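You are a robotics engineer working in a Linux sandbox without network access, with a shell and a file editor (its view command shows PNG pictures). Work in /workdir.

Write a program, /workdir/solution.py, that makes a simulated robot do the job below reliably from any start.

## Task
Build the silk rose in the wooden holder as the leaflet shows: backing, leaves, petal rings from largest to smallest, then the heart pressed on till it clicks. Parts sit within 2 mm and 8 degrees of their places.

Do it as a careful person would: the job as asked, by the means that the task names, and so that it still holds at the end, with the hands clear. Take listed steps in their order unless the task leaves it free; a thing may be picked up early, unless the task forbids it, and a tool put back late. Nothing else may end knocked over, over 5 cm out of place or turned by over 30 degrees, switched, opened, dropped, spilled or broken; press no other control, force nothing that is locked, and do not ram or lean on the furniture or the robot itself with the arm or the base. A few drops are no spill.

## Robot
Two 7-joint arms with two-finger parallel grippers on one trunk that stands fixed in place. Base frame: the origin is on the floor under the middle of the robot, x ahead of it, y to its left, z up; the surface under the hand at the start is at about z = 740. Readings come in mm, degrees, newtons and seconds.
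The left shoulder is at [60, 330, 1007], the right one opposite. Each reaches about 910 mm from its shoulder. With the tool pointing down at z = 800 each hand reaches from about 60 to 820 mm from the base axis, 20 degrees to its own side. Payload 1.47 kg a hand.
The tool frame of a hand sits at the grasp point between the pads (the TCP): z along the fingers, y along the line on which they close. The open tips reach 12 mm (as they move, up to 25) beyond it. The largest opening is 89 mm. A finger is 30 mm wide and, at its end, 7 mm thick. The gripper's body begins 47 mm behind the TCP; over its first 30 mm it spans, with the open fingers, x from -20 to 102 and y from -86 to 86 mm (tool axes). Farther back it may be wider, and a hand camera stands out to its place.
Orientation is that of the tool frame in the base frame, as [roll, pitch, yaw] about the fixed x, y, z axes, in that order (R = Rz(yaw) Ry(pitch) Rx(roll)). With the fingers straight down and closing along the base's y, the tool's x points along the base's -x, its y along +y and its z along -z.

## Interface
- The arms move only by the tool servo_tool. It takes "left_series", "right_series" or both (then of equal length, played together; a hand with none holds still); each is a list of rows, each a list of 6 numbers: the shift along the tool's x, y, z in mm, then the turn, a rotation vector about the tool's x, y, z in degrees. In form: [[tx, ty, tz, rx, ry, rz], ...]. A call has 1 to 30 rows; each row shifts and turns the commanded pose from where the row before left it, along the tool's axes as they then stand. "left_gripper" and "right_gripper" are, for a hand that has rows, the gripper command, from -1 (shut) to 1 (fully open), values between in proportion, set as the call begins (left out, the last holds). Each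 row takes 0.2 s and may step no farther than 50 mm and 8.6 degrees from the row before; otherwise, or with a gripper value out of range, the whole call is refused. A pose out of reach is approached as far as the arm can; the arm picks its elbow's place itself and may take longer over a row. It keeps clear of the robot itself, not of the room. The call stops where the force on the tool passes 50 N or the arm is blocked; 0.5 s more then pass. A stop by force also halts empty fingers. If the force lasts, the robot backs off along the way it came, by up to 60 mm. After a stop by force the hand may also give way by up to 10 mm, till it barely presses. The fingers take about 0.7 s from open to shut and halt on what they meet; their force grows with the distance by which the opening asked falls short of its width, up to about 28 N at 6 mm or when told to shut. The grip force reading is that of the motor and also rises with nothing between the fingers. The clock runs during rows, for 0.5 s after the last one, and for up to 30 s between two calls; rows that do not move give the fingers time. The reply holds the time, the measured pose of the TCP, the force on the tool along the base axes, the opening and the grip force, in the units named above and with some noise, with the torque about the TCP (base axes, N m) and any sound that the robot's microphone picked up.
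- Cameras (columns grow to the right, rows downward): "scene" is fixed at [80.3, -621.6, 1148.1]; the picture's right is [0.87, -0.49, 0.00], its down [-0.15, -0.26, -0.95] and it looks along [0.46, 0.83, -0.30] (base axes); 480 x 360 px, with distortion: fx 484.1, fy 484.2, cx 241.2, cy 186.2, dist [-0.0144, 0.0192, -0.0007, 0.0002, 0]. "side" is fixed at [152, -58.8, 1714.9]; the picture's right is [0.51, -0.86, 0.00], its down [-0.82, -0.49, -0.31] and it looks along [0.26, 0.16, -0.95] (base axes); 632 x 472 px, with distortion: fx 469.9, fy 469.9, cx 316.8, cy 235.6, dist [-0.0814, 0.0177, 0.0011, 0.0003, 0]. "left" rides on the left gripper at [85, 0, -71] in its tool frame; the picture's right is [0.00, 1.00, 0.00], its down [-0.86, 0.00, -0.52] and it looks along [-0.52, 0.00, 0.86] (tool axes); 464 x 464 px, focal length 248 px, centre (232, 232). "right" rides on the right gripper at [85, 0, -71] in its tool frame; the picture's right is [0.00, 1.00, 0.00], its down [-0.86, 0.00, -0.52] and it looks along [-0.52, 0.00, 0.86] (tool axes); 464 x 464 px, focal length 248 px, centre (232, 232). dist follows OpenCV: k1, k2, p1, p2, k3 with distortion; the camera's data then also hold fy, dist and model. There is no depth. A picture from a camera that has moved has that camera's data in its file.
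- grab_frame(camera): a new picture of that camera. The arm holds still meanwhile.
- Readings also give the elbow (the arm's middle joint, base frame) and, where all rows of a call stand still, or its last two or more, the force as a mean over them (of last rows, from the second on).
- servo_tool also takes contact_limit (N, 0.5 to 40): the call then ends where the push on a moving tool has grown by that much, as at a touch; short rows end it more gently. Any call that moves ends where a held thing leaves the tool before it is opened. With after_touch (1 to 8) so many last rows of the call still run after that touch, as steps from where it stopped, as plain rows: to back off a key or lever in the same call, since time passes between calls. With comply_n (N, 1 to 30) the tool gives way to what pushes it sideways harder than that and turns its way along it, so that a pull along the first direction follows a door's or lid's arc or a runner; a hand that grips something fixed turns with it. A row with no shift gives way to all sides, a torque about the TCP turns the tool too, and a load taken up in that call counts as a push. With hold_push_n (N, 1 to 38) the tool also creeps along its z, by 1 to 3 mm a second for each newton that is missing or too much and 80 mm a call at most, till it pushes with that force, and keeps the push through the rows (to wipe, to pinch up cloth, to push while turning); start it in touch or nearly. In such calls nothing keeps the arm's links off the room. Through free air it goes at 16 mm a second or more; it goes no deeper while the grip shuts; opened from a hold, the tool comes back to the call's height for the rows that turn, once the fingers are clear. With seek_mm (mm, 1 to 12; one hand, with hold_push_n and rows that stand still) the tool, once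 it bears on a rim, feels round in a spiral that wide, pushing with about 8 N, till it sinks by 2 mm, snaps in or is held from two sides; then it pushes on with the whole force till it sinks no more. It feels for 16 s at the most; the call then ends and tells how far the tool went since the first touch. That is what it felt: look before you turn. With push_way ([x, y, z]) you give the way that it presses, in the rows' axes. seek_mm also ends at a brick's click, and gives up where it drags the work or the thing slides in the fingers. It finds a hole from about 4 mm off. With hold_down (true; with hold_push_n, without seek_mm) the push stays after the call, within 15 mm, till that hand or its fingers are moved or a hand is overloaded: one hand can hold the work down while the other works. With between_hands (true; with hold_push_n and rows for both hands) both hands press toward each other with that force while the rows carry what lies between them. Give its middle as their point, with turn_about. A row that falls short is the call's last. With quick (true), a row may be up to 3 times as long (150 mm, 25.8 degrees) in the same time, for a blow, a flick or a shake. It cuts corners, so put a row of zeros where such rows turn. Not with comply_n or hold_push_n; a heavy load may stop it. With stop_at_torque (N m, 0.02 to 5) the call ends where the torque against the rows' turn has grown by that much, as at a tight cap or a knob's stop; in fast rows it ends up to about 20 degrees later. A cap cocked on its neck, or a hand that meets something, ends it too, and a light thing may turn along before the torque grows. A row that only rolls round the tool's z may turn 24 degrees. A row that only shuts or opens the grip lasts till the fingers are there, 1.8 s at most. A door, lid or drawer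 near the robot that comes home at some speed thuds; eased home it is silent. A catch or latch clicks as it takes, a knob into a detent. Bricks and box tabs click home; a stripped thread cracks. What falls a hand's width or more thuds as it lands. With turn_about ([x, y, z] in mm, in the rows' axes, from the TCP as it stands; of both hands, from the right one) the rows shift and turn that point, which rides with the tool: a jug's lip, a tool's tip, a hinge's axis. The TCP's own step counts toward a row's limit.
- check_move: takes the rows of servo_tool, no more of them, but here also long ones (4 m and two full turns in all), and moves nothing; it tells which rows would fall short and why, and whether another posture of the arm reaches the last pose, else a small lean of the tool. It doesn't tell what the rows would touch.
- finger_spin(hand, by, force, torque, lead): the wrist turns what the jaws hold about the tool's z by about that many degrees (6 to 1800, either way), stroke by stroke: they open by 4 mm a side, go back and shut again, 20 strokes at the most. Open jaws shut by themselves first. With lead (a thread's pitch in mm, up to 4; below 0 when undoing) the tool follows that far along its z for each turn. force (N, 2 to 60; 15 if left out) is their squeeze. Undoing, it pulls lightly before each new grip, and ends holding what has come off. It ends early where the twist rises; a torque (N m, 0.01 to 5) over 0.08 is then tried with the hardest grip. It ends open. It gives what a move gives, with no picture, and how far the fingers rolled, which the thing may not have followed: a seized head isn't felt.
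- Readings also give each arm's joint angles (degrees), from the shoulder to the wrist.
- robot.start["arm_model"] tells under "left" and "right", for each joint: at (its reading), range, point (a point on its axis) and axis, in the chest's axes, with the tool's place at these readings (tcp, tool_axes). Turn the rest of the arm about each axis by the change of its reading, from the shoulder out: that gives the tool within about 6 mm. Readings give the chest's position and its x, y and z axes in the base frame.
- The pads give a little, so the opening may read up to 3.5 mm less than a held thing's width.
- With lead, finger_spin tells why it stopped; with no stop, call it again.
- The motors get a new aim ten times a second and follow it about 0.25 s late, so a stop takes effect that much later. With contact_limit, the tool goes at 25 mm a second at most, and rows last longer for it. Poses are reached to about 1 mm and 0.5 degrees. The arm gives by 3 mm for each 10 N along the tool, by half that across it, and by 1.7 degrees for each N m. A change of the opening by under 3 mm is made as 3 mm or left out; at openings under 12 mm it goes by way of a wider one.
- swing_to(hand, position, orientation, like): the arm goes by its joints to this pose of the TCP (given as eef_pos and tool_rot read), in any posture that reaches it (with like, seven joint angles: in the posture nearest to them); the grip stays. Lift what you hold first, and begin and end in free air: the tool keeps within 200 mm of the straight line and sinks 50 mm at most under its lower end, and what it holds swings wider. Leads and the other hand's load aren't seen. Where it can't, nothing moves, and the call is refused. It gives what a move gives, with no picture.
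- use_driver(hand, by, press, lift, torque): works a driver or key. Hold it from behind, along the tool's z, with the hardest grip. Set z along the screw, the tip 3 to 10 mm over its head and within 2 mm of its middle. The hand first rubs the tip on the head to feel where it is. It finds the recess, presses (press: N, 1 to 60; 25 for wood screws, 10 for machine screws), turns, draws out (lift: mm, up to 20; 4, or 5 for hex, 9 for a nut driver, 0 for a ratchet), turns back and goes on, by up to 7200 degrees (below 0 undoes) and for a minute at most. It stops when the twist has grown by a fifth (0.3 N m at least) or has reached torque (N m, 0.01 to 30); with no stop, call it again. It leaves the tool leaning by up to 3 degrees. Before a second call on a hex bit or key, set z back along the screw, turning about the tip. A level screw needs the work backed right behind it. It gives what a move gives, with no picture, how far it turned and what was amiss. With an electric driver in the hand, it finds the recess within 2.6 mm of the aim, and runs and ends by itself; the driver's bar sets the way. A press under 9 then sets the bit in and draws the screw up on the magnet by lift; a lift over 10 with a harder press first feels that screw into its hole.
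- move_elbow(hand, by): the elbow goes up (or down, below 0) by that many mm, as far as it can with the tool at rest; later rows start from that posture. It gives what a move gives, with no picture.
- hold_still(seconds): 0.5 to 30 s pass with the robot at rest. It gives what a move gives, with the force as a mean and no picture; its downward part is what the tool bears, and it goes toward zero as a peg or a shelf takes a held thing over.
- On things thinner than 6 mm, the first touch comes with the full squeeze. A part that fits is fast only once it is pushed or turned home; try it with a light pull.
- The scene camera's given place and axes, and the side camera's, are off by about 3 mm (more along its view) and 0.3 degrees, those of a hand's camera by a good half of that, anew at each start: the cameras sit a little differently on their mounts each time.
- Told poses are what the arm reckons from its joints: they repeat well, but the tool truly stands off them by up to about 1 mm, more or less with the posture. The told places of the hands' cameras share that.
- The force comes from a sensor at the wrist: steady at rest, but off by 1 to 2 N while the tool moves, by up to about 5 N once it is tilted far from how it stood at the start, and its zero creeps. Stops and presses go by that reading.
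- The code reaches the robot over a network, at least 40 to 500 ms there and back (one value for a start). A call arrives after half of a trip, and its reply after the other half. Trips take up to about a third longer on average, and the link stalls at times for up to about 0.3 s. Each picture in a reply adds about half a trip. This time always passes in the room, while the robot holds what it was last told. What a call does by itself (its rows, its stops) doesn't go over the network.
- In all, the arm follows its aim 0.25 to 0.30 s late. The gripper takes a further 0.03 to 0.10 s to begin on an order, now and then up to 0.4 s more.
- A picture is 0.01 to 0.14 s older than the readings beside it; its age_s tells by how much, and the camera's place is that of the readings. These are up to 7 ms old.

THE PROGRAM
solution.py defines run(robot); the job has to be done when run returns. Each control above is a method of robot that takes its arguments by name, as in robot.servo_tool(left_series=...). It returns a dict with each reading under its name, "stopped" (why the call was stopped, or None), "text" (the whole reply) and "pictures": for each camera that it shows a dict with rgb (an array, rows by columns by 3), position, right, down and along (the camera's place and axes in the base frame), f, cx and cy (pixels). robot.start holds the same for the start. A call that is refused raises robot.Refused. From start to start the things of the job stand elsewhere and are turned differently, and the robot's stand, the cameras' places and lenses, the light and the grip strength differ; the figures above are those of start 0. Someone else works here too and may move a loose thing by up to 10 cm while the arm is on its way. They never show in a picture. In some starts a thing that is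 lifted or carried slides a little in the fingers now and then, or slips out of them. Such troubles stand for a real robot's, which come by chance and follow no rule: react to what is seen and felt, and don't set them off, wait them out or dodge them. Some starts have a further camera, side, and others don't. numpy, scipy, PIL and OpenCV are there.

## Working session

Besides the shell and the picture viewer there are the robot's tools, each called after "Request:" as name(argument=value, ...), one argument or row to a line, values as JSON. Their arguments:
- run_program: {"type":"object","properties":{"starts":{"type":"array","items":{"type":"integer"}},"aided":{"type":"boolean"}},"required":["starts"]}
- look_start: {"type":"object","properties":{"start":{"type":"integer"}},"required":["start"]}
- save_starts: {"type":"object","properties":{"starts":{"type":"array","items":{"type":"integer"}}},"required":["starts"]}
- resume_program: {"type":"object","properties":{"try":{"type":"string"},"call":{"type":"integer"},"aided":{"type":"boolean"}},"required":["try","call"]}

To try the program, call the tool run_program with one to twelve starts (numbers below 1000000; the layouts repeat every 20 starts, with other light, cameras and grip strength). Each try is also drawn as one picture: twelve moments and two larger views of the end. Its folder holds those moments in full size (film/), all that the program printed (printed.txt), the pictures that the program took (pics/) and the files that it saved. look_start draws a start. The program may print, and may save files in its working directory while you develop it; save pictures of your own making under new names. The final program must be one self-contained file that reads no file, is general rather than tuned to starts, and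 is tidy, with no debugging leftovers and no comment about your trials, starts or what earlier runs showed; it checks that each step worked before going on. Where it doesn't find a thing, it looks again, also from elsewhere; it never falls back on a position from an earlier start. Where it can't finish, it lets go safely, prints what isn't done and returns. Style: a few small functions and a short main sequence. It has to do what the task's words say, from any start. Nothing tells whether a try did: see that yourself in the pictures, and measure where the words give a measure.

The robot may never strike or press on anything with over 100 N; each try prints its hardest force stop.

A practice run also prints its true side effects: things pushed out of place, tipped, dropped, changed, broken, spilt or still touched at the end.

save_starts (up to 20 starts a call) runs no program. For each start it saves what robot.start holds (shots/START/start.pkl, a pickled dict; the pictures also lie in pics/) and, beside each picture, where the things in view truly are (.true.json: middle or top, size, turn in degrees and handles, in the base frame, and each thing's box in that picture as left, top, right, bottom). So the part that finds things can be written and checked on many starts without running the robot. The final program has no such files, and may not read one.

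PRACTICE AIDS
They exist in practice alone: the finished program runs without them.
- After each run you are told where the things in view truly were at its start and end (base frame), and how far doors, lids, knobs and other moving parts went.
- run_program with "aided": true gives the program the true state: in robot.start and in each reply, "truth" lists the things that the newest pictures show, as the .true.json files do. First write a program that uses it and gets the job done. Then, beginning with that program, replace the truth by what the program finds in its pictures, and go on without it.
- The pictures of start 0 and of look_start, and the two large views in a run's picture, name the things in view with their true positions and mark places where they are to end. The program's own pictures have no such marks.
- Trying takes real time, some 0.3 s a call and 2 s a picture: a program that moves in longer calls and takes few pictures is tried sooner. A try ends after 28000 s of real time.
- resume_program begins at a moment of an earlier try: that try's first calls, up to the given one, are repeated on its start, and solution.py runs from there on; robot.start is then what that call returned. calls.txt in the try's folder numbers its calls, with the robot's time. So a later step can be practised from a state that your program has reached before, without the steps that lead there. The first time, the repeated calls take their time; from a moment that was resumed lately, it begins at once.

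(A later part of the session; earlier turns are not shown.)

View /workdir/v/side0.png

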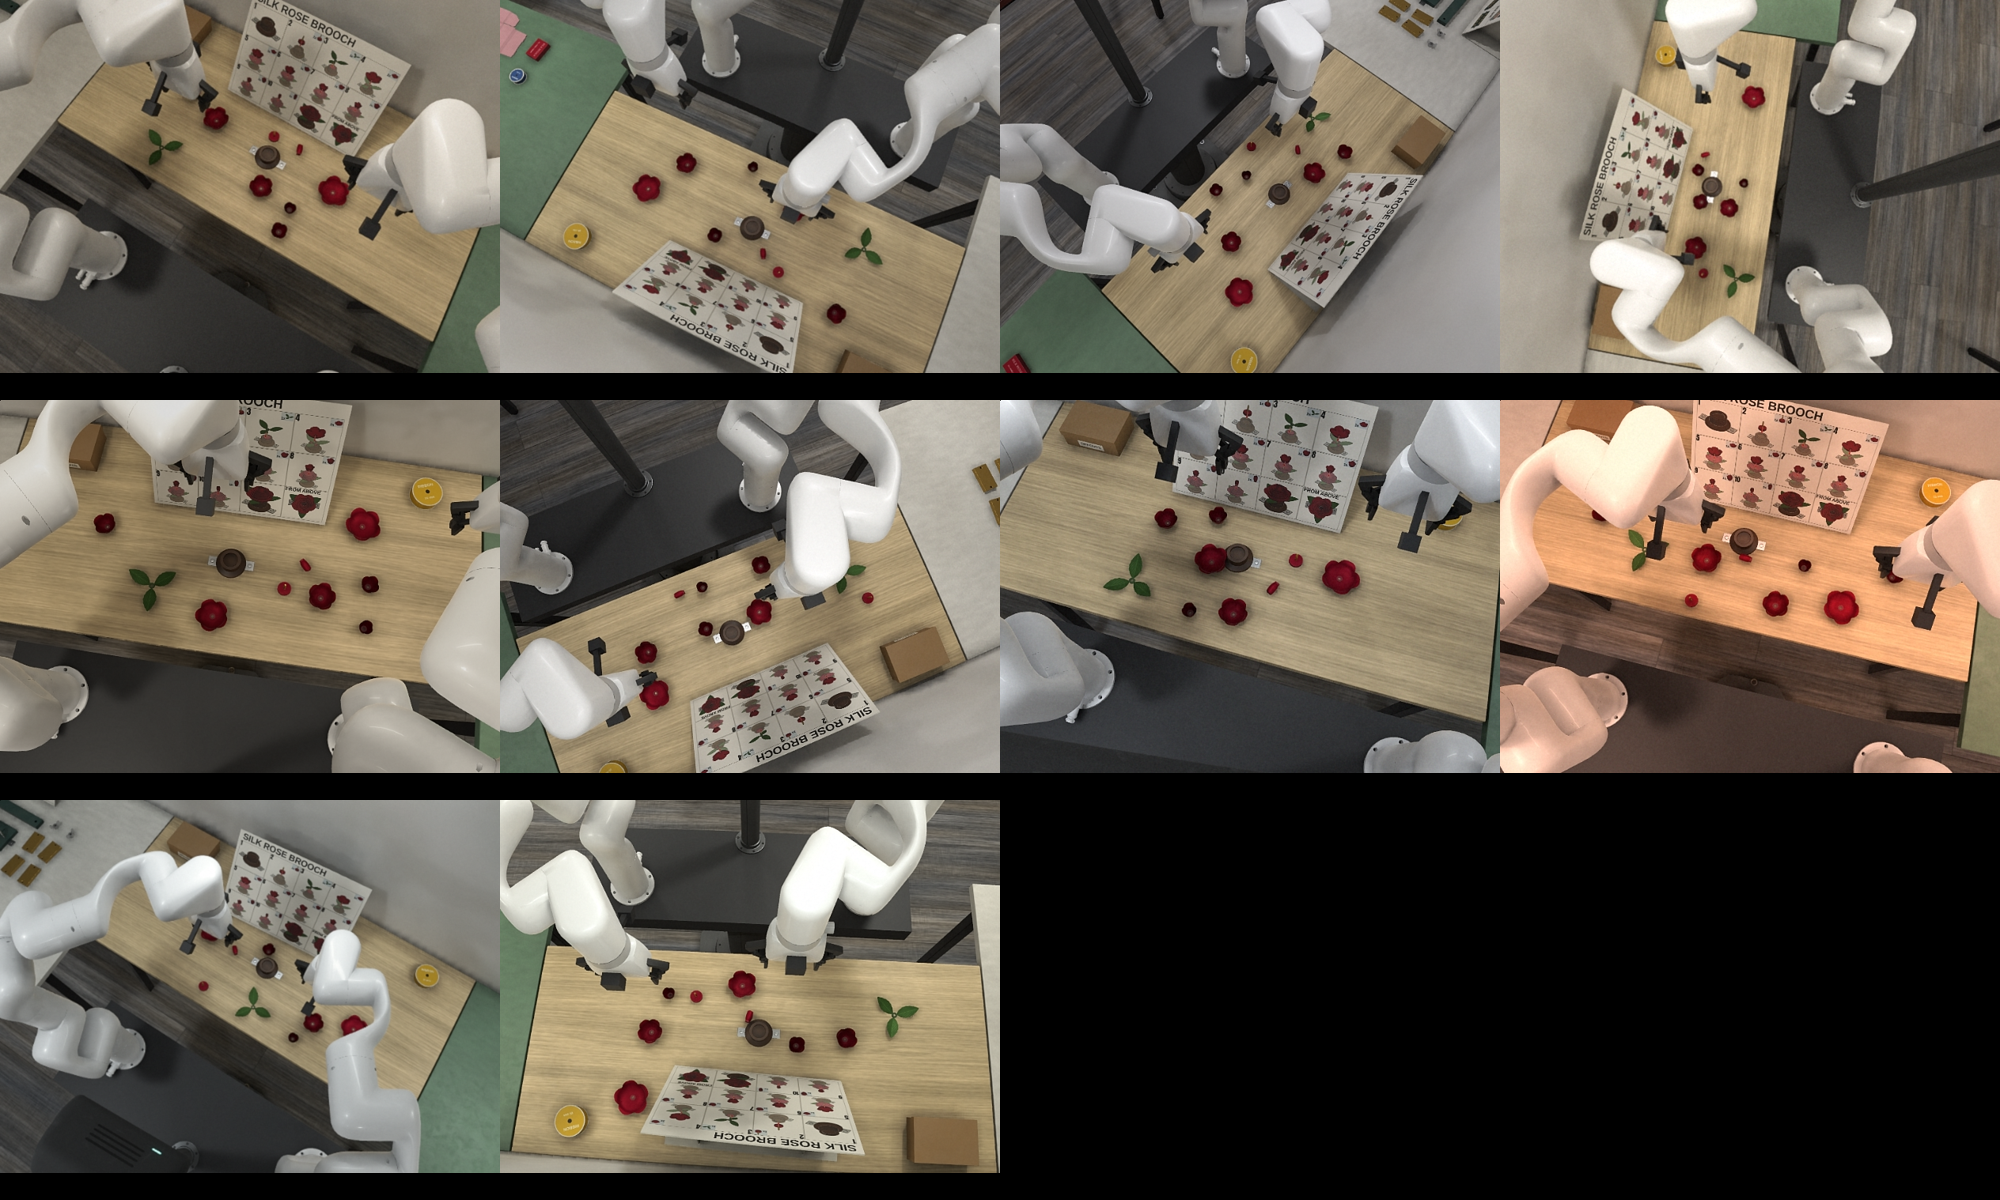

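```bash
cd /workdir; mkdir -p dev; cat > dev/base.py <<'EOF'
import numpy as np, cv2, time
from scipy.spatial.transform import Rotation as Rot

def down(yaw=0.0, lean=0.0):
    """Tool pointing down, camera looking toward heading yaw; lean tips the fingers toward that heading."""
    return (Rot.from_euler('z', yaw, degrees=True) * Rot.from_euler('y', -lean, degrees=True)).as_matrix() @ np.diag([-1.0, 1.0, -1.0])

class Arm:
    def __init__(s, robot, side):
        s.robot, s.side = robot, side
        s.take(robot.start)
        s.cp, s.cR = s.p.copy(), s.R.copy()
    def take(s, r):
        s.r = r
        s.p = np.array(r[s.side + '_eef_pos'], float)
        s.R = Rot.from_euler('xyz', r[s.side + '_tool_rot'], degrees=True).as_matrix()
        s.F = np.array(r[s.side + '_force']); s.opening = r[s.side + '_opening']
        return r
    def rows(s, p, R, step=40, turn=8):
        d = np.asarray(p, float) - s.cp
        rv = Rot.from_matrix(s.cR.T @ R).as_rotvec(degrees=True)
        n = int(max(1, np.ceil(np.linalg.norm(d) / step), np.ceil(np.linalg.norm(rv) / turn)))
        out = []
        for i in range(n):
            Ri = s.cR @ Rot.from_rotvec(rv * i / n, degrees=True).as_matrix()
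            out.append([*map(float, Ri.T @ d / n), *map(float, rv / n)])
        return out
    def move(s, p, R=None, grip=None, step=40, turn=8, still=0, **kw):
        R = s.cR if R is None else R
        rows = s.rows(p, R, step, turn) + [[0] * 6] * still
        if grip is not None: kw[s.side + '_gripper'] = float(np.clip(grip / 44.5 - 1, -1, 1))
        for i in range(0, len(rows), 30):
            r = s.take(s.robot.servo_tool(**{s.side + '_series': rows[i:i + 30]}, **kw))
            if r['stopped']: break
        s.cp, s.cR = np.array(p, float), R
        err = s.p - s.cp
        print(s.side, 't', r['time'], 'to', np.round(p, 1), 'err', np.round(err, 1), np.round(Rot.from_matrix(s.R @ R.T).as_rotvec(degrees=True), 1), 'F', s.F, 'open', s.opening, r[s.side + '_finger_force'], r['stopped'], r.get('sound'))
        if r['stopped']: s.cp, s.cR = s.p.copy(), s.R.copy()
        return r
    def look(s, cam=None):
        return s.robot.grab_frame(camera=cam or s.side)['pictures'][cam or s.side]
    def aim(s, target, R, dist, **kw):
        """camera axis through the target at dist"""
        along = R @ np.array([-0.517, 0, 0.856])
        return s.move(np.array(target) - along * dist - R @ np.array([85, 0, -71.]), R, **kw)
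EOF
cat dev/base.py > solution.py; cat >> solution.py <<'EOF'
def run(robot):
    L, Rr = Arm(robot,'left'), Arm(robot,'right')
    print(robot.start.get('truth'))
    r = Rr.move([400,-350,1050], down()); print(r['text']); print(list(r), list(r['pictures']))
    R = down(0, 45)
    for z, x in ((930, 590), (830, 550)):
        for y in (240, 140, 40, -50):
            L.move([x, y, z+60], R)
            r = robot.grab_frame(camera='left')
    print(r['text'], list(r))
    L.move([450, 200, 1000], down())
EOF
```

```text
(no output)
```

Request:
run_program(
  starts=[0],
  aided=true,
)

```text
start 0: the program ran to its end; ended at 23 s after 18 calls; force stops 0; side effects: none; picture: runs/002_start0/film.png
truly, at the start (base frame, mm): brooch backing middle [581.0, 116.0, 760.0], turned -103.0 degrees; leaf collar middle [398.0, 362.0, 747.0], turned 36.0 degrees; largest petal ring middle [517.0, -104.0, 750.0], turned -103.0 degrees; large petal ring middle [540.0, 285.0, 752.0], turned 175.0 degrees; medium petal ring middle [428.0, 69.0, 753.0], turned 155.0 degrees; smallish petal ring middle [578.0, 391.0, 754.0], turned 70.0 degrees; small petal ring middle [348.0, -31.0, 754.0], turned -145.0 degrees; smallest petal ring middle [414.0, -26.0, 753.0], turned -165.0 degrees; rose heart middle [580.0, 34.0, 750.0], turned 18.0 degrees; leaflet middle [736.0, 99.0, 873.0], turned -91.0 degrees
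truly, at the end (base frame, mm): brooch backing middle [581.0, 116.0, 760.0], turned -103.0 degrees; leaf collar middle [398.0, 362.0, 747.0], turned 36.0 degrees; largest petal ring middle [517.0, -104.0, 750.0], turned -103.0 degrees; large petal ring middle [540.0, 285.0, 752.0], turned 175.0 degrees; medium petal ring middle [428.0, 69.0, 753.0], turned 155.0 degrees; smallish petal ring middle [578.0, 391.0, 754.0], turned 70.0 degrees; small petal ring middle [348.0, -31.0, 754.0], turned -145.0 degrees; smallest petal ring middle [414.0, -26.0, 753.0], turned -165.0 degrees; rose heart middle [580.0, 34.0, 750.0], turned 18.0 degrees; leaflet middle [736.0, 99.0, 873.0], turned -91.0 degrees
[20.0, 20.0, 32.0], 'yaw': 18.0, 'tilt': 92, 'foot_top_z': [739.0, 761.0]}, {'name': 'leaflet', 'centre': [736.0, 99.0, 873.0], 'size': [420.0, 193.0, 265.0], 'yaw': -91.0, 'tilt': 0, 'foot_top_z': [740.0, 1005.0]}]
right t 2.5 to [ 400 -350 1050] err [0.6 0.6 0.4] [ 0.1 -0.2  0.1] F [0.1 0.1 0.3] open 88.9 0.1 None None
time: 2.5
left_eef_pos: [452.1, 278.7, 1013.1]
left_tool_rot: [-179.9, 0.0, 179.9]
left_force: [0.0, -0.1, 0.0]
left_torque: [0.02, 0.01, 0.0]
left_opening: 88.9
left_finger_force: 0.0
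left_joint angles: [74.8, -31.6, -55.3, 124.3, -26.3, 76.5, -149.6]
left_elbow: [68.1, 465.1, 1272.0]
right_eef_pos: [400.6, -349.4, 1050.4]
right_tool_rot: [179.9, 0.2, -179.9]
right_force: [0.1, 0.1, 0.3]
right_torque: [-0.02, 0.01, 0.0]
right_opening: 88.9
right_finger_force: 0.1
right_joint angles: [66.1, -47.9, -47.1, 126.6, -33.0, 90.1, -150.0]
right_elbow: [16.9, -523.1, 1230.0]
right joints allow a turn about the tool's z of: [360.0, -70.0]
chest position: [0.0, -0.1, 1007.1]
chest axes: [[1.0, 0.0, 0.0], [0.0, 1.0, 0.0], [0.0, 0.0, 1.0]]
['stopped', 'text', 'time', 'left_eef_pos', 'left_tool_rot', 'left_force', 'left_torque', 'left_opening', 'left_finger_force', 'left_joint angles', 'left_elbow', 'right_eef_pos', 'right_tool_rot', 'right_force', 'right_torque', 'right_opening', 'right_finger_force', 'right_joint angles', 'right_elbow', "right joints allow a turn about the tool's z of", 'chest position', 'chest axes', 'truth', 'pictures'] []
left t 4.6 to [590 240 990] err [-0.1 -0.3 -0.1] [0.1 0.2 0.1] F [ 0.1 -0.5  0.1] open 88.9 0.1 None None
left t 6.5 to [590 140 990] err [-0.3 -0.1 -0.5] [0.1 0.2 0.2] F [-0.1 -0.7  0.4] open 88.9 0.0 None None
left t 8.4 to [590  40 990] err [-0.2  0.3 -0.2] [0.1 0.2 0.2] F [ 0.3 -0.5  0.6] open 88.9 0.1 None None
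left t 10.4 to [590 -50 990] err [-0.1  1.  -0.3] [0.1 0.2 0.2] F [ 0.1 -0.3  0.3] open 88.9 0.2 None None
left t 13.4 to [550 240 890] err [-1.   0.1 -0.8] [-0.1 -0.1 -0.1] F [ 0.3 -0.2  0.8] open 88.9 0.1 None None
left t 15.3 to [550 140 890] err [-0.5  0.2 -0.4] [-0.  0.  0.] F [-0.5 -0.5 -0.3] open 88.9 0.0 None None
left t 18.0 to [550  40 890] err [0.1 0.9 0. ] [-0.1 -0.1 -0.1] F [ 0.  -0.6  0. ] open 88.9 0.1 None None
left t 20.1 to [550 -50 890] err [-0.5  0.4 -0.5] [ 0.   0.  -0.1] F [-0.2 -0.7  0.2] open 88.9 0.0 None None
taken ['stopped', 'text', 'taken', 'truth', 'pictures']
left t 23.0 to [ 450  200 1000] err [-0.4  0.   0.3] [-0.2 -0.2 -0.1] F [ 0.2 -0.1  0.2] open 88.9 0.0 None None
```

```bash
cd /workdir; ls -R runs/002_start0; cat runs/002_start0/calls.txt | cut -c1-200 | head; cat > dev/mont.py <<'EOF'
import sys
from PIL import Image
# usage: mont.py out cols scale rot files...
out,cols,scale,rot=sys.argv[1],int(sys.argv[2]),float(sys.argv[3]),int(sys.argv[4]); fs=sys.argv[5:]
crop=None
if ',' in fs[0]: crop=tuple(map(int,fs[0].split(','))); fs=fs[1:]
from PIL import ImageDraw
ims=[Image.open(f).convert('RGB') for f in fs]
if crop: ims=[i.crop(crop) for i in ims]
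ims=[i.rotate(rot) for i in ims]
w=int(max(i.width for i in ims)*scale); h=int(max(i.height for i in ims)*scale)
W=Image.new('RGB',(w*cols,h*((len(ims)+cols-1)//cols)))
for k,im in enumerate(ims):
    W.paste(im.resize((int(im.width*scale),int(im.height*scale)),Image.LANCZOS),((k%cols)*w,(k//cols)*h))
    ImageDraw.Draw(W).text(((k%cols)*w+3,(k//cols)*h+3),fs[k].split('/')[-1],fill=(0,255,255))
W.save(out)
EOF
python3 dev/mont.py v/a.jpg 2 1.8 180 $(ls runs/002_start0/pics/*left.png | sed -n '2p;3p;6p;7p')
```

```text
runs/002_start0:
calls.txt
film
film.png
pics
printed.txt
solution.py

runs/002_start0/film:
00_0s.png
01_0s.png
02_6s.png
03_6s.png
04_6s.png
05_13s.png
06_13s.png
07_20s.png
08_20s.png
09_20s.png
10_23s.png
11_23s.png

runs/002_start0/pics:
000_left.json
000_left.png
000_right.json
000_right.png
000_scene.json
000_scene.png
000_side.json
000_side.png
003_left.json
003_left.png
006_left.json
006_left.png
008_left.json
008_left.png
010_left.json
010_left.png
013_left.json
013_left.png
015_left.json
015_left.png
017_left.json
017_left.png
020_left.json
020_left.png
1 2.5 s servo_tool
2 4.6 s servo_tool
3 4.9 s grab_frame
4 6.5 s servo_tool
5 6.8 s grab_frame
6 8.4 s servo_tool
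7 8.8 s grab_frame
8 10.4 s servo_tool
9 10.7 s grab_frame
10 13.4 s servo_tool
```

View /workdir/v/a.jpg

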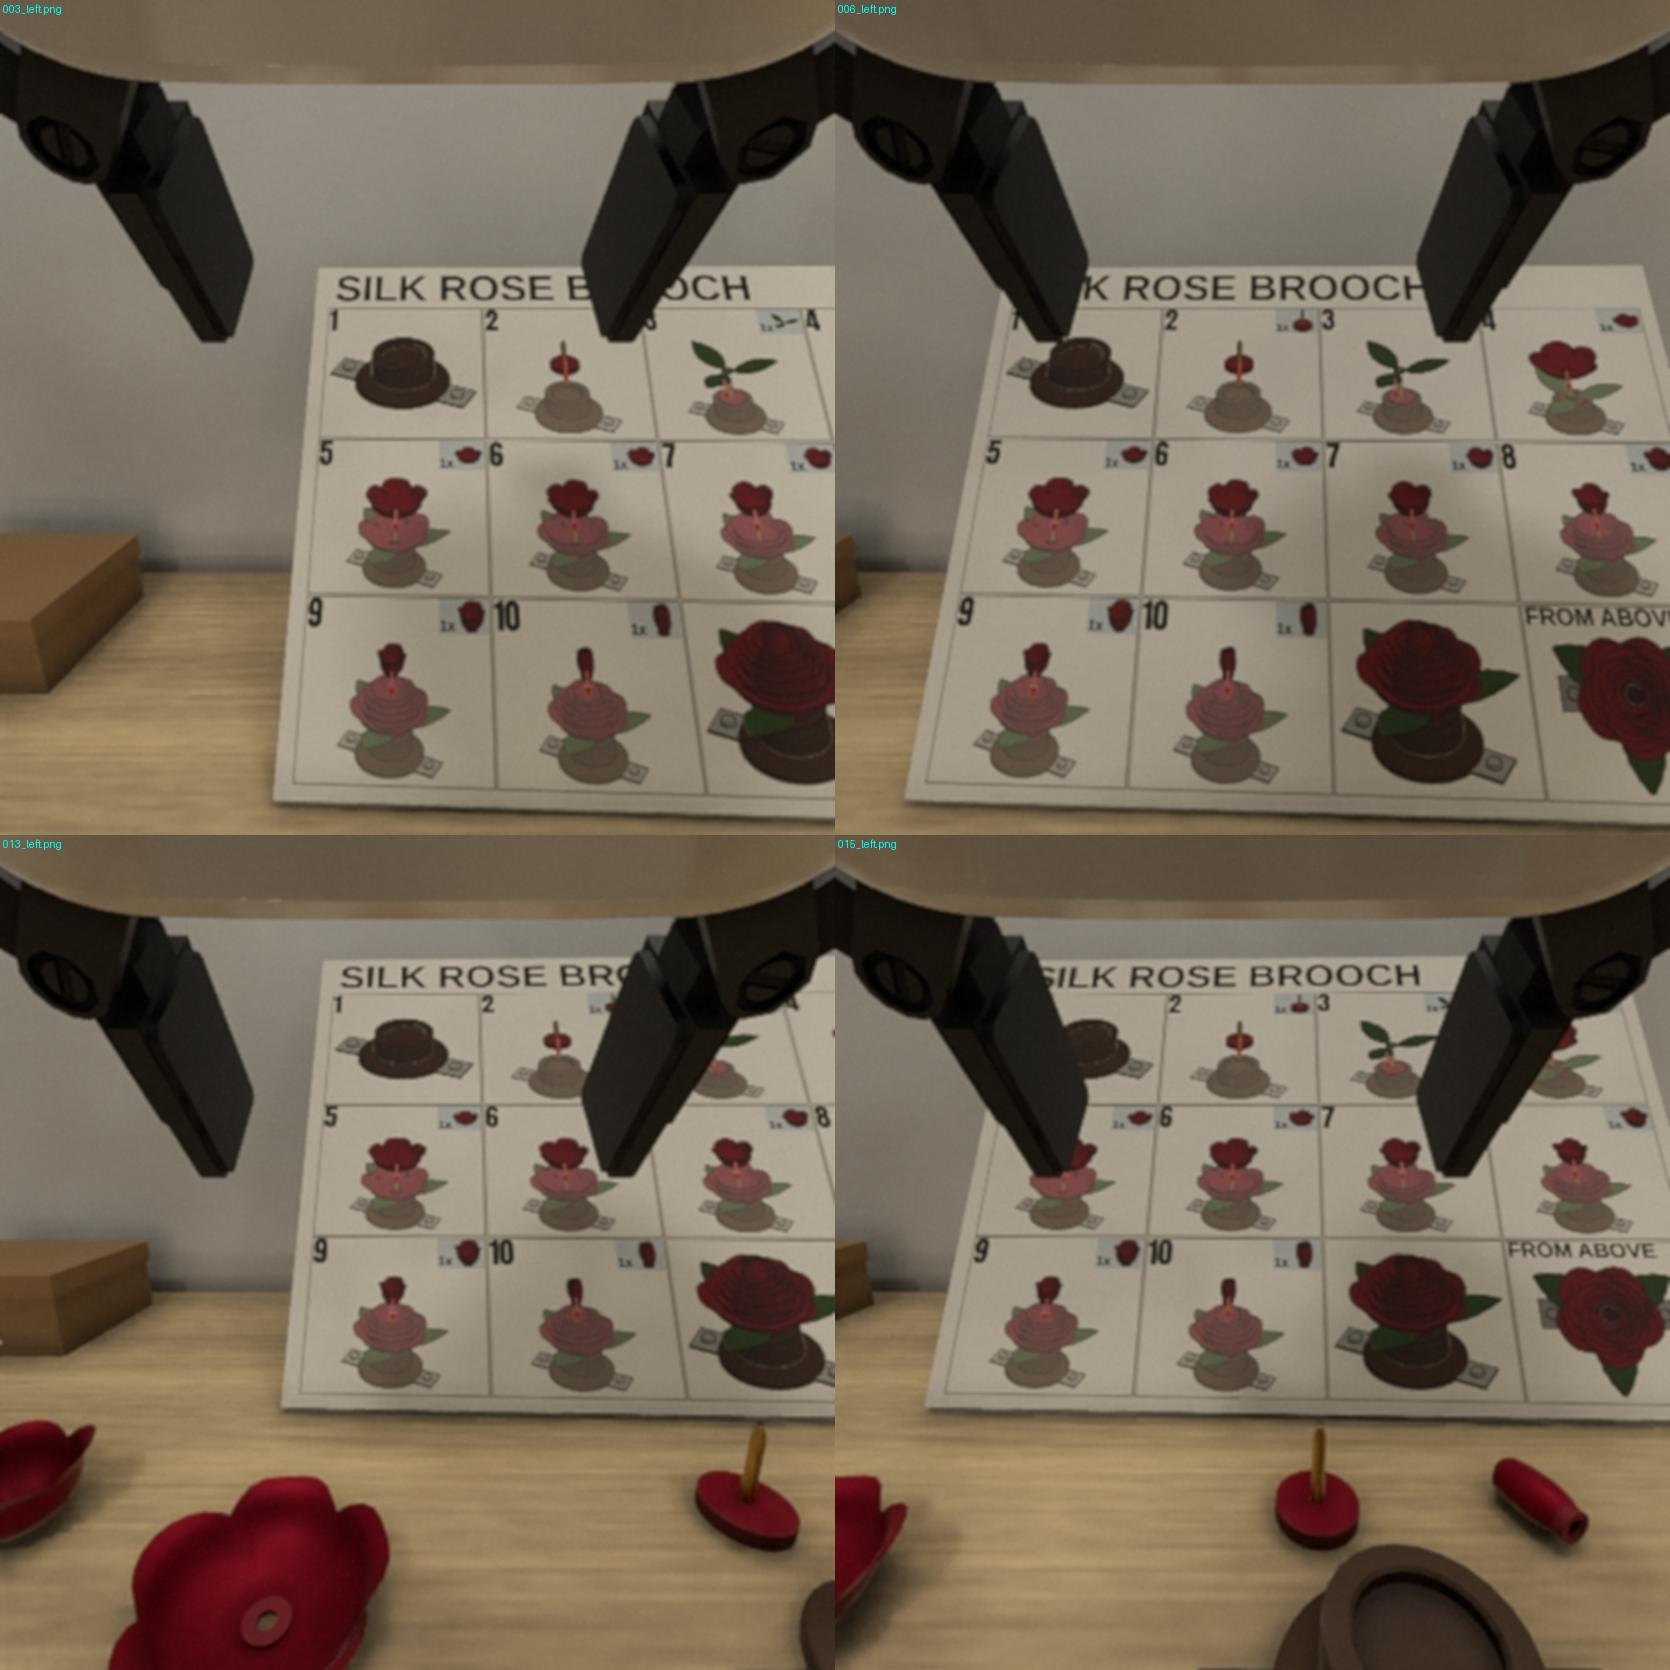

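```bash
cd /workdir; cat > dev/cam.py <<'EOF'
import json, numpy as np, cv2, glob
from PIL import Image
def load(f):
    f=f.replace('.png','').replace('.json','')
    c=json.load(open(f+'.json'))
    for k in ('position','right','down','along'): c[k]=np.array(c[k],float)
    c['rgb']=np.array(Image.open(f+'.png').convert('RGB')); c['name']=f
    return c
def ray(c,u,v):
    d=c['along']+(u-c['cx'])/c['f']*c['right']+(v-c['cy'])/c['f']*c['down']
    return d/np.linalg.norm(d)
def proj(c,P):
    d=np.asarray(P,float)-c['position']; z=d@c['along']
    return np.stack([c['cx']+c['f']*(d@c['right'])/z, c['cy']+c['f']*(d@c['down'])/z],-1)
def onz(c,u,v,z):
    d=ray(c,u,v); return c['position']+d*(z-c['position'][2])/d[2]
def tri(obs):
    A=np.zeros((3,3));b=np.zeros(3)
    for c,u,v in obs:
        d=ray(c,u,v);M=np.eye(3)-np.outer(d,d);A+=M;b+=M@c['position']
    return np.linalg.solve(A,b)
def rect(c,o,ex,ey,w,h,s):
    u,v=np.meshgrid(np.arange(w)*s,np.arange(h)*s)
    P=np.asarray(o)+u[...,None]*np.asarray(ex)+v[...,None]*np.asarray(ey)
    q=proj(c,P).astype(np.float32)
    return cv2.remap(c['rgb'],q[...,0]-.5,q[...,1]-.5,cv2.INTER_CUBIC)
EOF
cd dev; python3 -c "
from cam import *
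a=load('../runs/002_start0/pics/003_left');b=load('../runs/002_start0/pics/013_left');c=load('../runs/002_start0/pics/006_left');d=load('../runs/002_start0/pics/015_left')
U=lambda x,y:(464-(x%835)/1.8,464-(y%835)/1.8)
print(tri([(a,*U(319,268)),(b,*U(324,961))]))
print(tri([(a,*U(273,800)),(b,*U(282,1408)),(c,*U(906,799)),(d,*U(927,1408))]))
"
```

```text
[ 800.0930221   305.72466638 1005.05944339]
[648.55757439 310.54346236 743.13449521]
```

View /workdir/runs/002_start0/film.png

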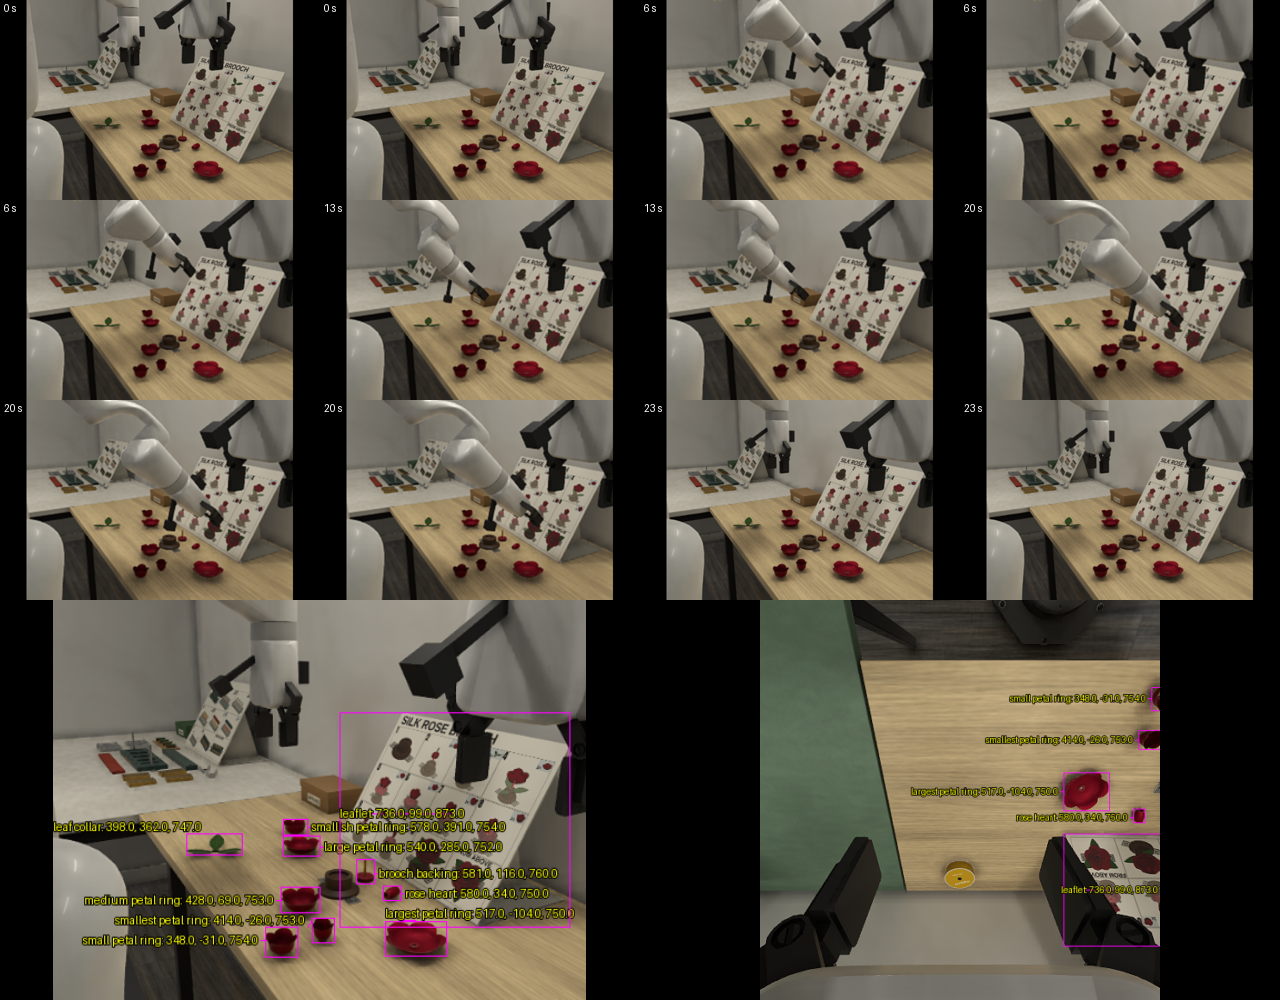

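```bash
cd /workdir; cat dev/base.py > solution.py; cat >> solution.py <<'EOF'
def run(robot):
    L, Rr = Arm(robot,'left'), Arm(robot,'right')
    T = {t['name']: np.array(t['centre']) for t in robot.start['truth']}
    Rr.move([400,-400,1050], down())
    BL=np.array([648.5,310.5,743.1]); up=np.array([.5,-.012,.866]); rt=np.array([-.02,-1,0])
    for j,h in enumerate((220,136,52)):
        for i in (range(4) if j%2==0 else range(3,-1,-1)):
            L.aim(BL+up*h+rt*(60+100*i), down(-1,29), 135); L.look()
    L.move([450, 100, 950], down())
    T['holder']=np.array([510,108,760.])
    for n in ['rose heart','brooch backing','holder','large petal ring','smallish petal ring','leaf collar','medium petal ring','smallest petal ring','small petal ring','largest petal ring']:
        print(n)
        L.move(T[n]+[0,0,130], down())
        L.aim(T[n], down(0,-25), 160); L.look()
        L.aim(T[n], down(0,0), 150); L.look()
        if T[n][0]<560 or abs(T[n][1]-100)>280:
            L.aim(T[n], down(0,30), 140); L.look()
        L.move(T[n]+[0,0,130], down())
EOF
```

```text
(no output)
```

Request:
run_program(
  starts=[0],
  aided=true,
)

```text
start 0: the program ran to its end; ended at 136 s after 102 calls; force stops 0; side effects: none; picture: runs/003_start0/film.png
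truly, at the start (base frame, mm): brooch backing middle [581.0, 116.0, 760.0], turned -103.0 degrees; leaf collar middle [398.0, 362.0, 747.0], turned 36.0 degrees; largest petal ring middle [517.0, -104.0, 750.0], turned -103.0 degrees; large petal ring middle [540.0, 285.0, 752.0], turned 175.0 degrees; medium petal ring middle [428.0, 69.0, 753.0], turned 155.0 degrees; smallish petal ring middle [578.0, 391.0, 754.0], turned 70.0 degrees; small petal ring middle [348.0, -31.0, 754.0], turned -145.0 degrees; smallest petal ring middle [414.0, -26.0, 753.0], turned -165.0 degrees; rose heart middle [580.0, 34.0, 750.0], turned 18.0 degrees; leaflet middle [736.0, 99.0, 873.0], turned -91.0 degrees
truly, at the end (base frame, mm): brooch backing middle [581.0, 116.0, 760.0], turned -103.0 degrees; leaf collar middle [398.0, 362.0, 747.0], turned 36.0 degrees; largest petal ring middle [517.0, -104.0, 750.0], turned -103.0 degrees; large petal ring middle [540.0, 285.0, 752.0], turned 175.0 degrees; medium petal ring middle [428.0, 69.0, 753.0], turned 155.0 degrees; smallish petal ring middle [578.0, 391.0, 754.0], turned 70.0 degrees; small petal ring middle [348.0, -31.0, 754.0], turned -145.0 degrees; smallest petal ring middle [414.0, -26.0, 753.0], turned -165.0 degrees; rose heart middle [580.0, 34.0, 750.0], turned 18.0 degrees; leaflet middle [736.0, 99.0, 873.0], turned -91.0 degrees; large yellow ribbon reel middle [762.0, -350.0, 753.0], turned -70.0 degrees
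0 to [398. 362. 877.] err [ 1.1 48.3 -1.5] [-0.1  0.3  0. ] F [-0.3  0.4  0.6] open 88.9 0.1 None None
medium petal ring
left t 96.4 to [428.  69. 883.] err [ 1.8 48.  -0.7] [0.1 0.  0.1] F [-0.3  0.3  0.1] open 88.9 0.1 None None
left t 98.0 to [457.9  69.  811.8] err [ 1.4 46.9 -1.2] [-0.1  0.  -0.2] F [0.2 0.3 0.7] open 88.9 0.0 None None
left t 101.1 to [435.4  69.  810.4] err [ 2.4 47.4 -1.1] [-0.   0.  -0.1] F [0.  0.1 0.5] open 88.9 0.1 None None
left t 103.2 to [414.5  69.  801.6] err [ 2.2 47.3 -0.7] [ 0.1 -0.1 -0. ] F [-0.2 -0.4  0.6] open 88.9 0.0 None None
left t 105.3 to [428.  69. 883.] err [ 1.9 47.  -0.7] [-0.3 -0.2 -0. ] F [0.1 0.5 1. ] open 88.9 0.1 None None
smallest petal ring
left t 107.5 to [414. -26. 883.] err [ 1.9 48.4 -0.7] [-0.1 -0.   0.1] F [-0.1  0.1  0.8] open 88.9 0.1 None None
left t 109.2 to [443.9 -26.  811.8] err [ 1.9 47.5 -0.9] [-0.1  0.  -0.2] F [-0.1  0.5  1. ] open 88.9 0.0 None None
left t 112.1 to [421.4 -26.  810.4] err [ 1.9 47.2 -1.2] [ 0.1  0.1 -0. ] F [-0.1  0.2  0.5] open 88.9 0.1 None None
left t 114.3 to [400.5 -26.  801.6] err [ 3.2 47.9 -0.8] [ 0.   0.1 -0.1] F [ 0.7 -0.4  0.5] open 88.9 0.0 None None
left t 116.4 to [414. -26. 883.] err [ 1.9 47.  -1.1] [-0.3 -0.2  0.1] F [0.  0.3 0.6] open 88.9 0.0 None None
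small petal ring
left t 117.7 to [348. -31. 884.] err [ 1.9 47.8 -0.9] [-0.  -0.   0.1] F [0.2 0.2 0.5] open 88.9 0.0 None None
left t 119.3 to [377.9 -31.  812.8] err [ 1.8 47.3 -1.5] [-0.  -0.1 -0.3] F [0.  0.5 0.8] open 88.9 0.1 None None
left t 121.5 to [355.4 -31.  811.4] err [ 2.2 47.8 -0.7] [-0.1 -0.1  0.1] F [0.3 0.2 0.7] open 88.9 0.1 None None
left t 123.8 to [334.5 -31.  802.6] err [ 2.3 47.3 -1.6] [-0.1 -0.  -0. ] F [ 0.  -0.4  0.4] open 88.9 0.1 None None
left t 125.9 to [348. -31. 884.] err [ 2.5 46.8 -0.7] [-0.2 -0.1 -0.1] F [ 0.4 -0.4  1.1] open 88.9 0.0 None None
largest petal ring
left t 127.7 to [ 517. -104.  880.] err [ 2.3 47.  -1.5] [ 0.1  0.1 -0.1] F [0.2 0.2 0.8] open 88.9 0.0 None None
left t 129.0 to [ 546.9 -104.   808.8] err [-13.8  47.   40. ] [ -0.3 -14.4  -0. ] F [0.4 0.3 0.5] open 88.9 0.0 None None
left t 131.1 to [ 524.4 -104.   807.4] err [-13.5  48.   33.2] [ -0.1 -14.2   0.1] F [ 0.4 -0.7  0.8] open 88.9 0.1 None None
left t 133.3 to [ 503.5 -104.   798.6] err [-10.4  47.9  28.3] [ -0.1 -14.    0.3] F [ 0.1 -0.9  0.7] open 88.9 0.2 None None
left t 135.6 to [ 517. -104.  880.] err [-30.4  48.8  29.3] [ -0.1 -14.    0.1] F [-0.1  0.1  0.4] open 88.9 0.0 None None
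```

```bash
cd /workdir; head -48 runs/003_start0/printed.txt | cut -c1-100; ls runs/003_start0/pics/*left.png | wc -l; cd dev; python3 -c "
from cam import *
fs=sorted(glob.glob('../runs/003_start0/pics/*left.png'))[1:13]
BL=np.array([648.5,310.5,743.1]); up=np.array([.5,-.012,.866]); rt=np.array([-.02,-1,0])
W=np.zeros((3*425,4*500,3),np.uint8);k=0
for j,h in enumerate((220,136,52)):
    for i in (range(4) if j%2==0 else range(3,-1,-1)):
        c=load(fs[k]);k+=1
        im=rect(c,BL+up*(h+44)+rt*(10+100*i),rt,-up,500,425,.2)
        W[j*425:j*425+425,i*500:i*500+500]=np.clip((im/190.)**.7*255,0,255)
Image.fromarray(W).save('../v/leaflet.png');Image.fromarray(W).save('../v/a.jpg',quality=92)
"
```

```text
right t 2.2 to [ 400 -400 1050] err [-0.3  0.1 -0.2] [ 0.2 -0.2  0.1] F [ 0.4  0.5 -0.3] open 88.9 0
left t 4.8 to [749. 248. 980.] err [ 0.1 -0.6 -0.7] [ 0.2  0.3 -0.1] F [ 0.  -0.4 -0.1] open 88.9 0.
left t 7.5 to [747. 148. 980.] err [0.1 0.8 0.1] [ 0.2  0.2 -0. ] F [-0.2 -0.5  0. ] open 88.9 0.0 N
left t 9.7 to [745.  48. 980.] err [-0.5  0.6 -0.7] [ 0.2  0.3 -0.1] F [-0.4 -0.4 -0.2] open 88.9 0.
left t 11.5 to [743. -52. 980.] err [ 0.2 47.3 -0.8] [-0.3  0.  -0.2] F [-0.4 -1.3 -0.3] open 88.9 0
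left t 14.1 to [701.  -51.  907.2] err [ 1.4 48.  -0.7] [-0.2 -0.1  0. ] F [ 0.  -0.5  0. ] open 88.
left t 16.8 to [703.   49.  907.2] err [ 1.  46.2 -0.5] [0.1 0.1 0. ] F [-0.2 -0.5  0.2] open 88.9 0
left t 18.9 to [705.  149.  907.2] err [ 0.1 46.4 -0.1] [0.  0.1 0. ] F [-0.1 -0.1 -0.1] open 88.9 0
left t 21.6 to [707.  249.  907.2] err [ 0.9 46.8 -0.5] [0.1 0.1 0. ] F [-0.3 -0.5  0.4] open 88.9 0
left t 23.5 to [665.  250.  834.5] err [ 0.6 47.1  0.2] [ 0. -0.  0.] F [ 0.3 -0.4  0.8] open 88.9 0
left t 25.4 to [663.  150.  834.5] err [ 1.3 47.4 -0.1] [0.2 0.1 0.2] F [ 0.3 -0.6 -0.3] open 88.9 0
left t 27.4 to [661.   50.  834.5] err [ 1.  47.7 -1. ] [0.2 0.1 0.2] F [ 0.3 -0.7  0.8] open 88.9 0
left t 30.2 to [659.  -50.  834.5] err [ 1.1 48.  -0.5] [0.  0.1 0. ] F [-0.1 -0.3  0.3] open 88.9 0
left t 33.9 to [450 100 950] err [ 0.5 46.9  0.4] [-0.  -0.2 -0.2] F [-0.1  0.1  0. ] open 88.9 0.0 
rose heart
left t 36.5 to [580.  34. 880.] err [ 0.4 47.2 -0.4] [-0.  -0.2 -0.2] F [-0.3  0.4 -0.1] open 88.9 0
left t 38.4 to [609.9  34.  808.8] err [ 0.5 49.  -0.4] [-0.1 -0.1  0.2] F [-0.1  0.5  0.1] open 88.
left t 41.3 to [587.4  34.  807.4] err [ 0.1 46.9 -0.4] [ 0.1 -0.  -0.1] F [-0.1  0.1  0.1] open 88.
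left t 43.1 to [580.  34. 880.] err [ 0.7 46.8 -0.5] [-0.   0.  -0.1] F [-0.1  0.4 -0.1] open 88.9 0
brooch backing
left t 45.3 to [581. 116. 890.] err [ 1.4 47.2 -0.9] [ 0.1 -0.  -0.1] F [-0.1  0.1  0.1] open 88.9 0
left t 47.1 to [610.9 116.  818.8] err [ 0.7 46.6 -1. ] [-0.   0.   0.2] F [-0.2  0.6 -0.4] open 88.
left t 49.2 to [588.4 116.  817.4] err [ 1.5 47.3 -0.7] [ 0.  -0.2  0.1] F [0.3 0.3 0.2] open 88.9 0
left t 51.0 to [581. 116. 890.] err [ 0.4 47.7 -0.9] [-0.1 -0.1 -0. ] F [-0.1  0.  -0.3] open 88.9 0
holder
left t 52.2 to [510. 108. 890.] err [ 1.2 47.9 -0.7] [-0.1 -0.3  0.1] F [-0.1  0.4  0.1] open 88.9 0
left t 53.9 to [539.9 108.  818.8] err [ 1.9 47.4 -1.1] [-0.1  0.1  0. ] F [-0.3  0.2 -0.2] open 88.
left t 56.1 to [517.4 108.  817.4] err [ 0.5 48.3 -0.9] [-0.1 -0.   0.1] F [-0.1  0.  -0.1] open 88.
left t 58.2 to [496.5 108.  808.6] err [ 1.1 47.1 -0.8] [-0.1 -0.3 -0.1] F [-0.2 -0.3 -0.1] open 88.
left t 60.3 to [510. 108. 890.] err [ 1.6 47.5 -0.9] [-0.  -0.3 -0.3] F [0.3 0.3 0.5] open 88.9 0.1 
large petal ring
left t 62.1 to [540. 285. 882.] err [ 1.2 48.  -0.6] [-0.   0.  -0.1] F [-0.2  0.1  0.2] open 88.9 0
left t 64.0 to [569.9 285.  810.8] err [ 1.8 47.3 -0.3] [-0.1  0.  -0.1] F [0.1 0.8 0.1] open 88.9 0
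left t 66.1 to [547.4 285.  809.4] err [ 0.9 47.  -1.3] [-0.1  0.  -0. ] F [-0.1  0.6  0.3] open 88.
left t 68.3 to [526.5 285.  800.6] err [ 1.5 46.8 -0.8] [0.  0.  0.2] F [-0.4 -0.4  0.3] open 88.9 0
left t 71.2 to [540. 285. 882.] err [ 0.7 47.9 -0.9] [0.2 0.  0.2] F [0.  0.1 0.1] open 88.9 0.0 Non
smallish petal ring
left t 73.5 to [578. 391. 884.] err [ 1.2 46.3 -0.3] [0.1 0.  0. ] F [-0.2  0.1  0.3] open 88.9 0.0 
left t 75.1 to [607.9 391.  812.8] err [ 1.9 47.7 -1. ] [-0.1  0.2  0.3] F [-0.2  0.9  0.7] open 88.
left t 78.0 to [585.4 391.  811.4] err [ 1.8 46.2 -2.2] [-0.   0.1  0.2] F [-0.1  0.1  0.4] open 88.
left t 80.9 to [564.5 391.  802.6] err [ 2.2 47.3 -1.1] [0.2 0.1 0.2] F [-0.1 -0.3  0.6] open 88.9 0
left t 83.3 to [578. 391. 884.] err [ 2.  47.  -0.5] [-0.1  0.2 -0.1] F [ 0.1 -0.1  0.6] open 88.9 0
leaf collar
left t 85.3 to [398. 362. 877.] err [ 1.4 47.2 -0.9] [ 0.  -0.1  0.1] F [0.1 0.1 0.5] open 88.9 0.0 
left t 87.0 to [427.9 362.  805.8] err [ 2.  47.1 -1.2] [0.1 0.3 0.1] F [-0.1  0.3  0.2] open 88.9 0
left t 89.0 to [405.4 362.  804.4] err [ 1.9 47.2 -0.9] [-0.1 -0.   0.1] F [-0.1  0.4  0.3] open 88.
left t 91.1 to [384.5 362.  795.6] err [ 2.3 46.6 -1.1] [0.1 0.1 0. ] F [-0.6 -0.1  0.5] open 88.9 0
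left t 94.0 to [398. 362. 877.] err [ 1.1 48.3 -1.5] [-0.1  0.3  0. ] F [-0.3  0.4  0.6] open 88.9 0
41
```

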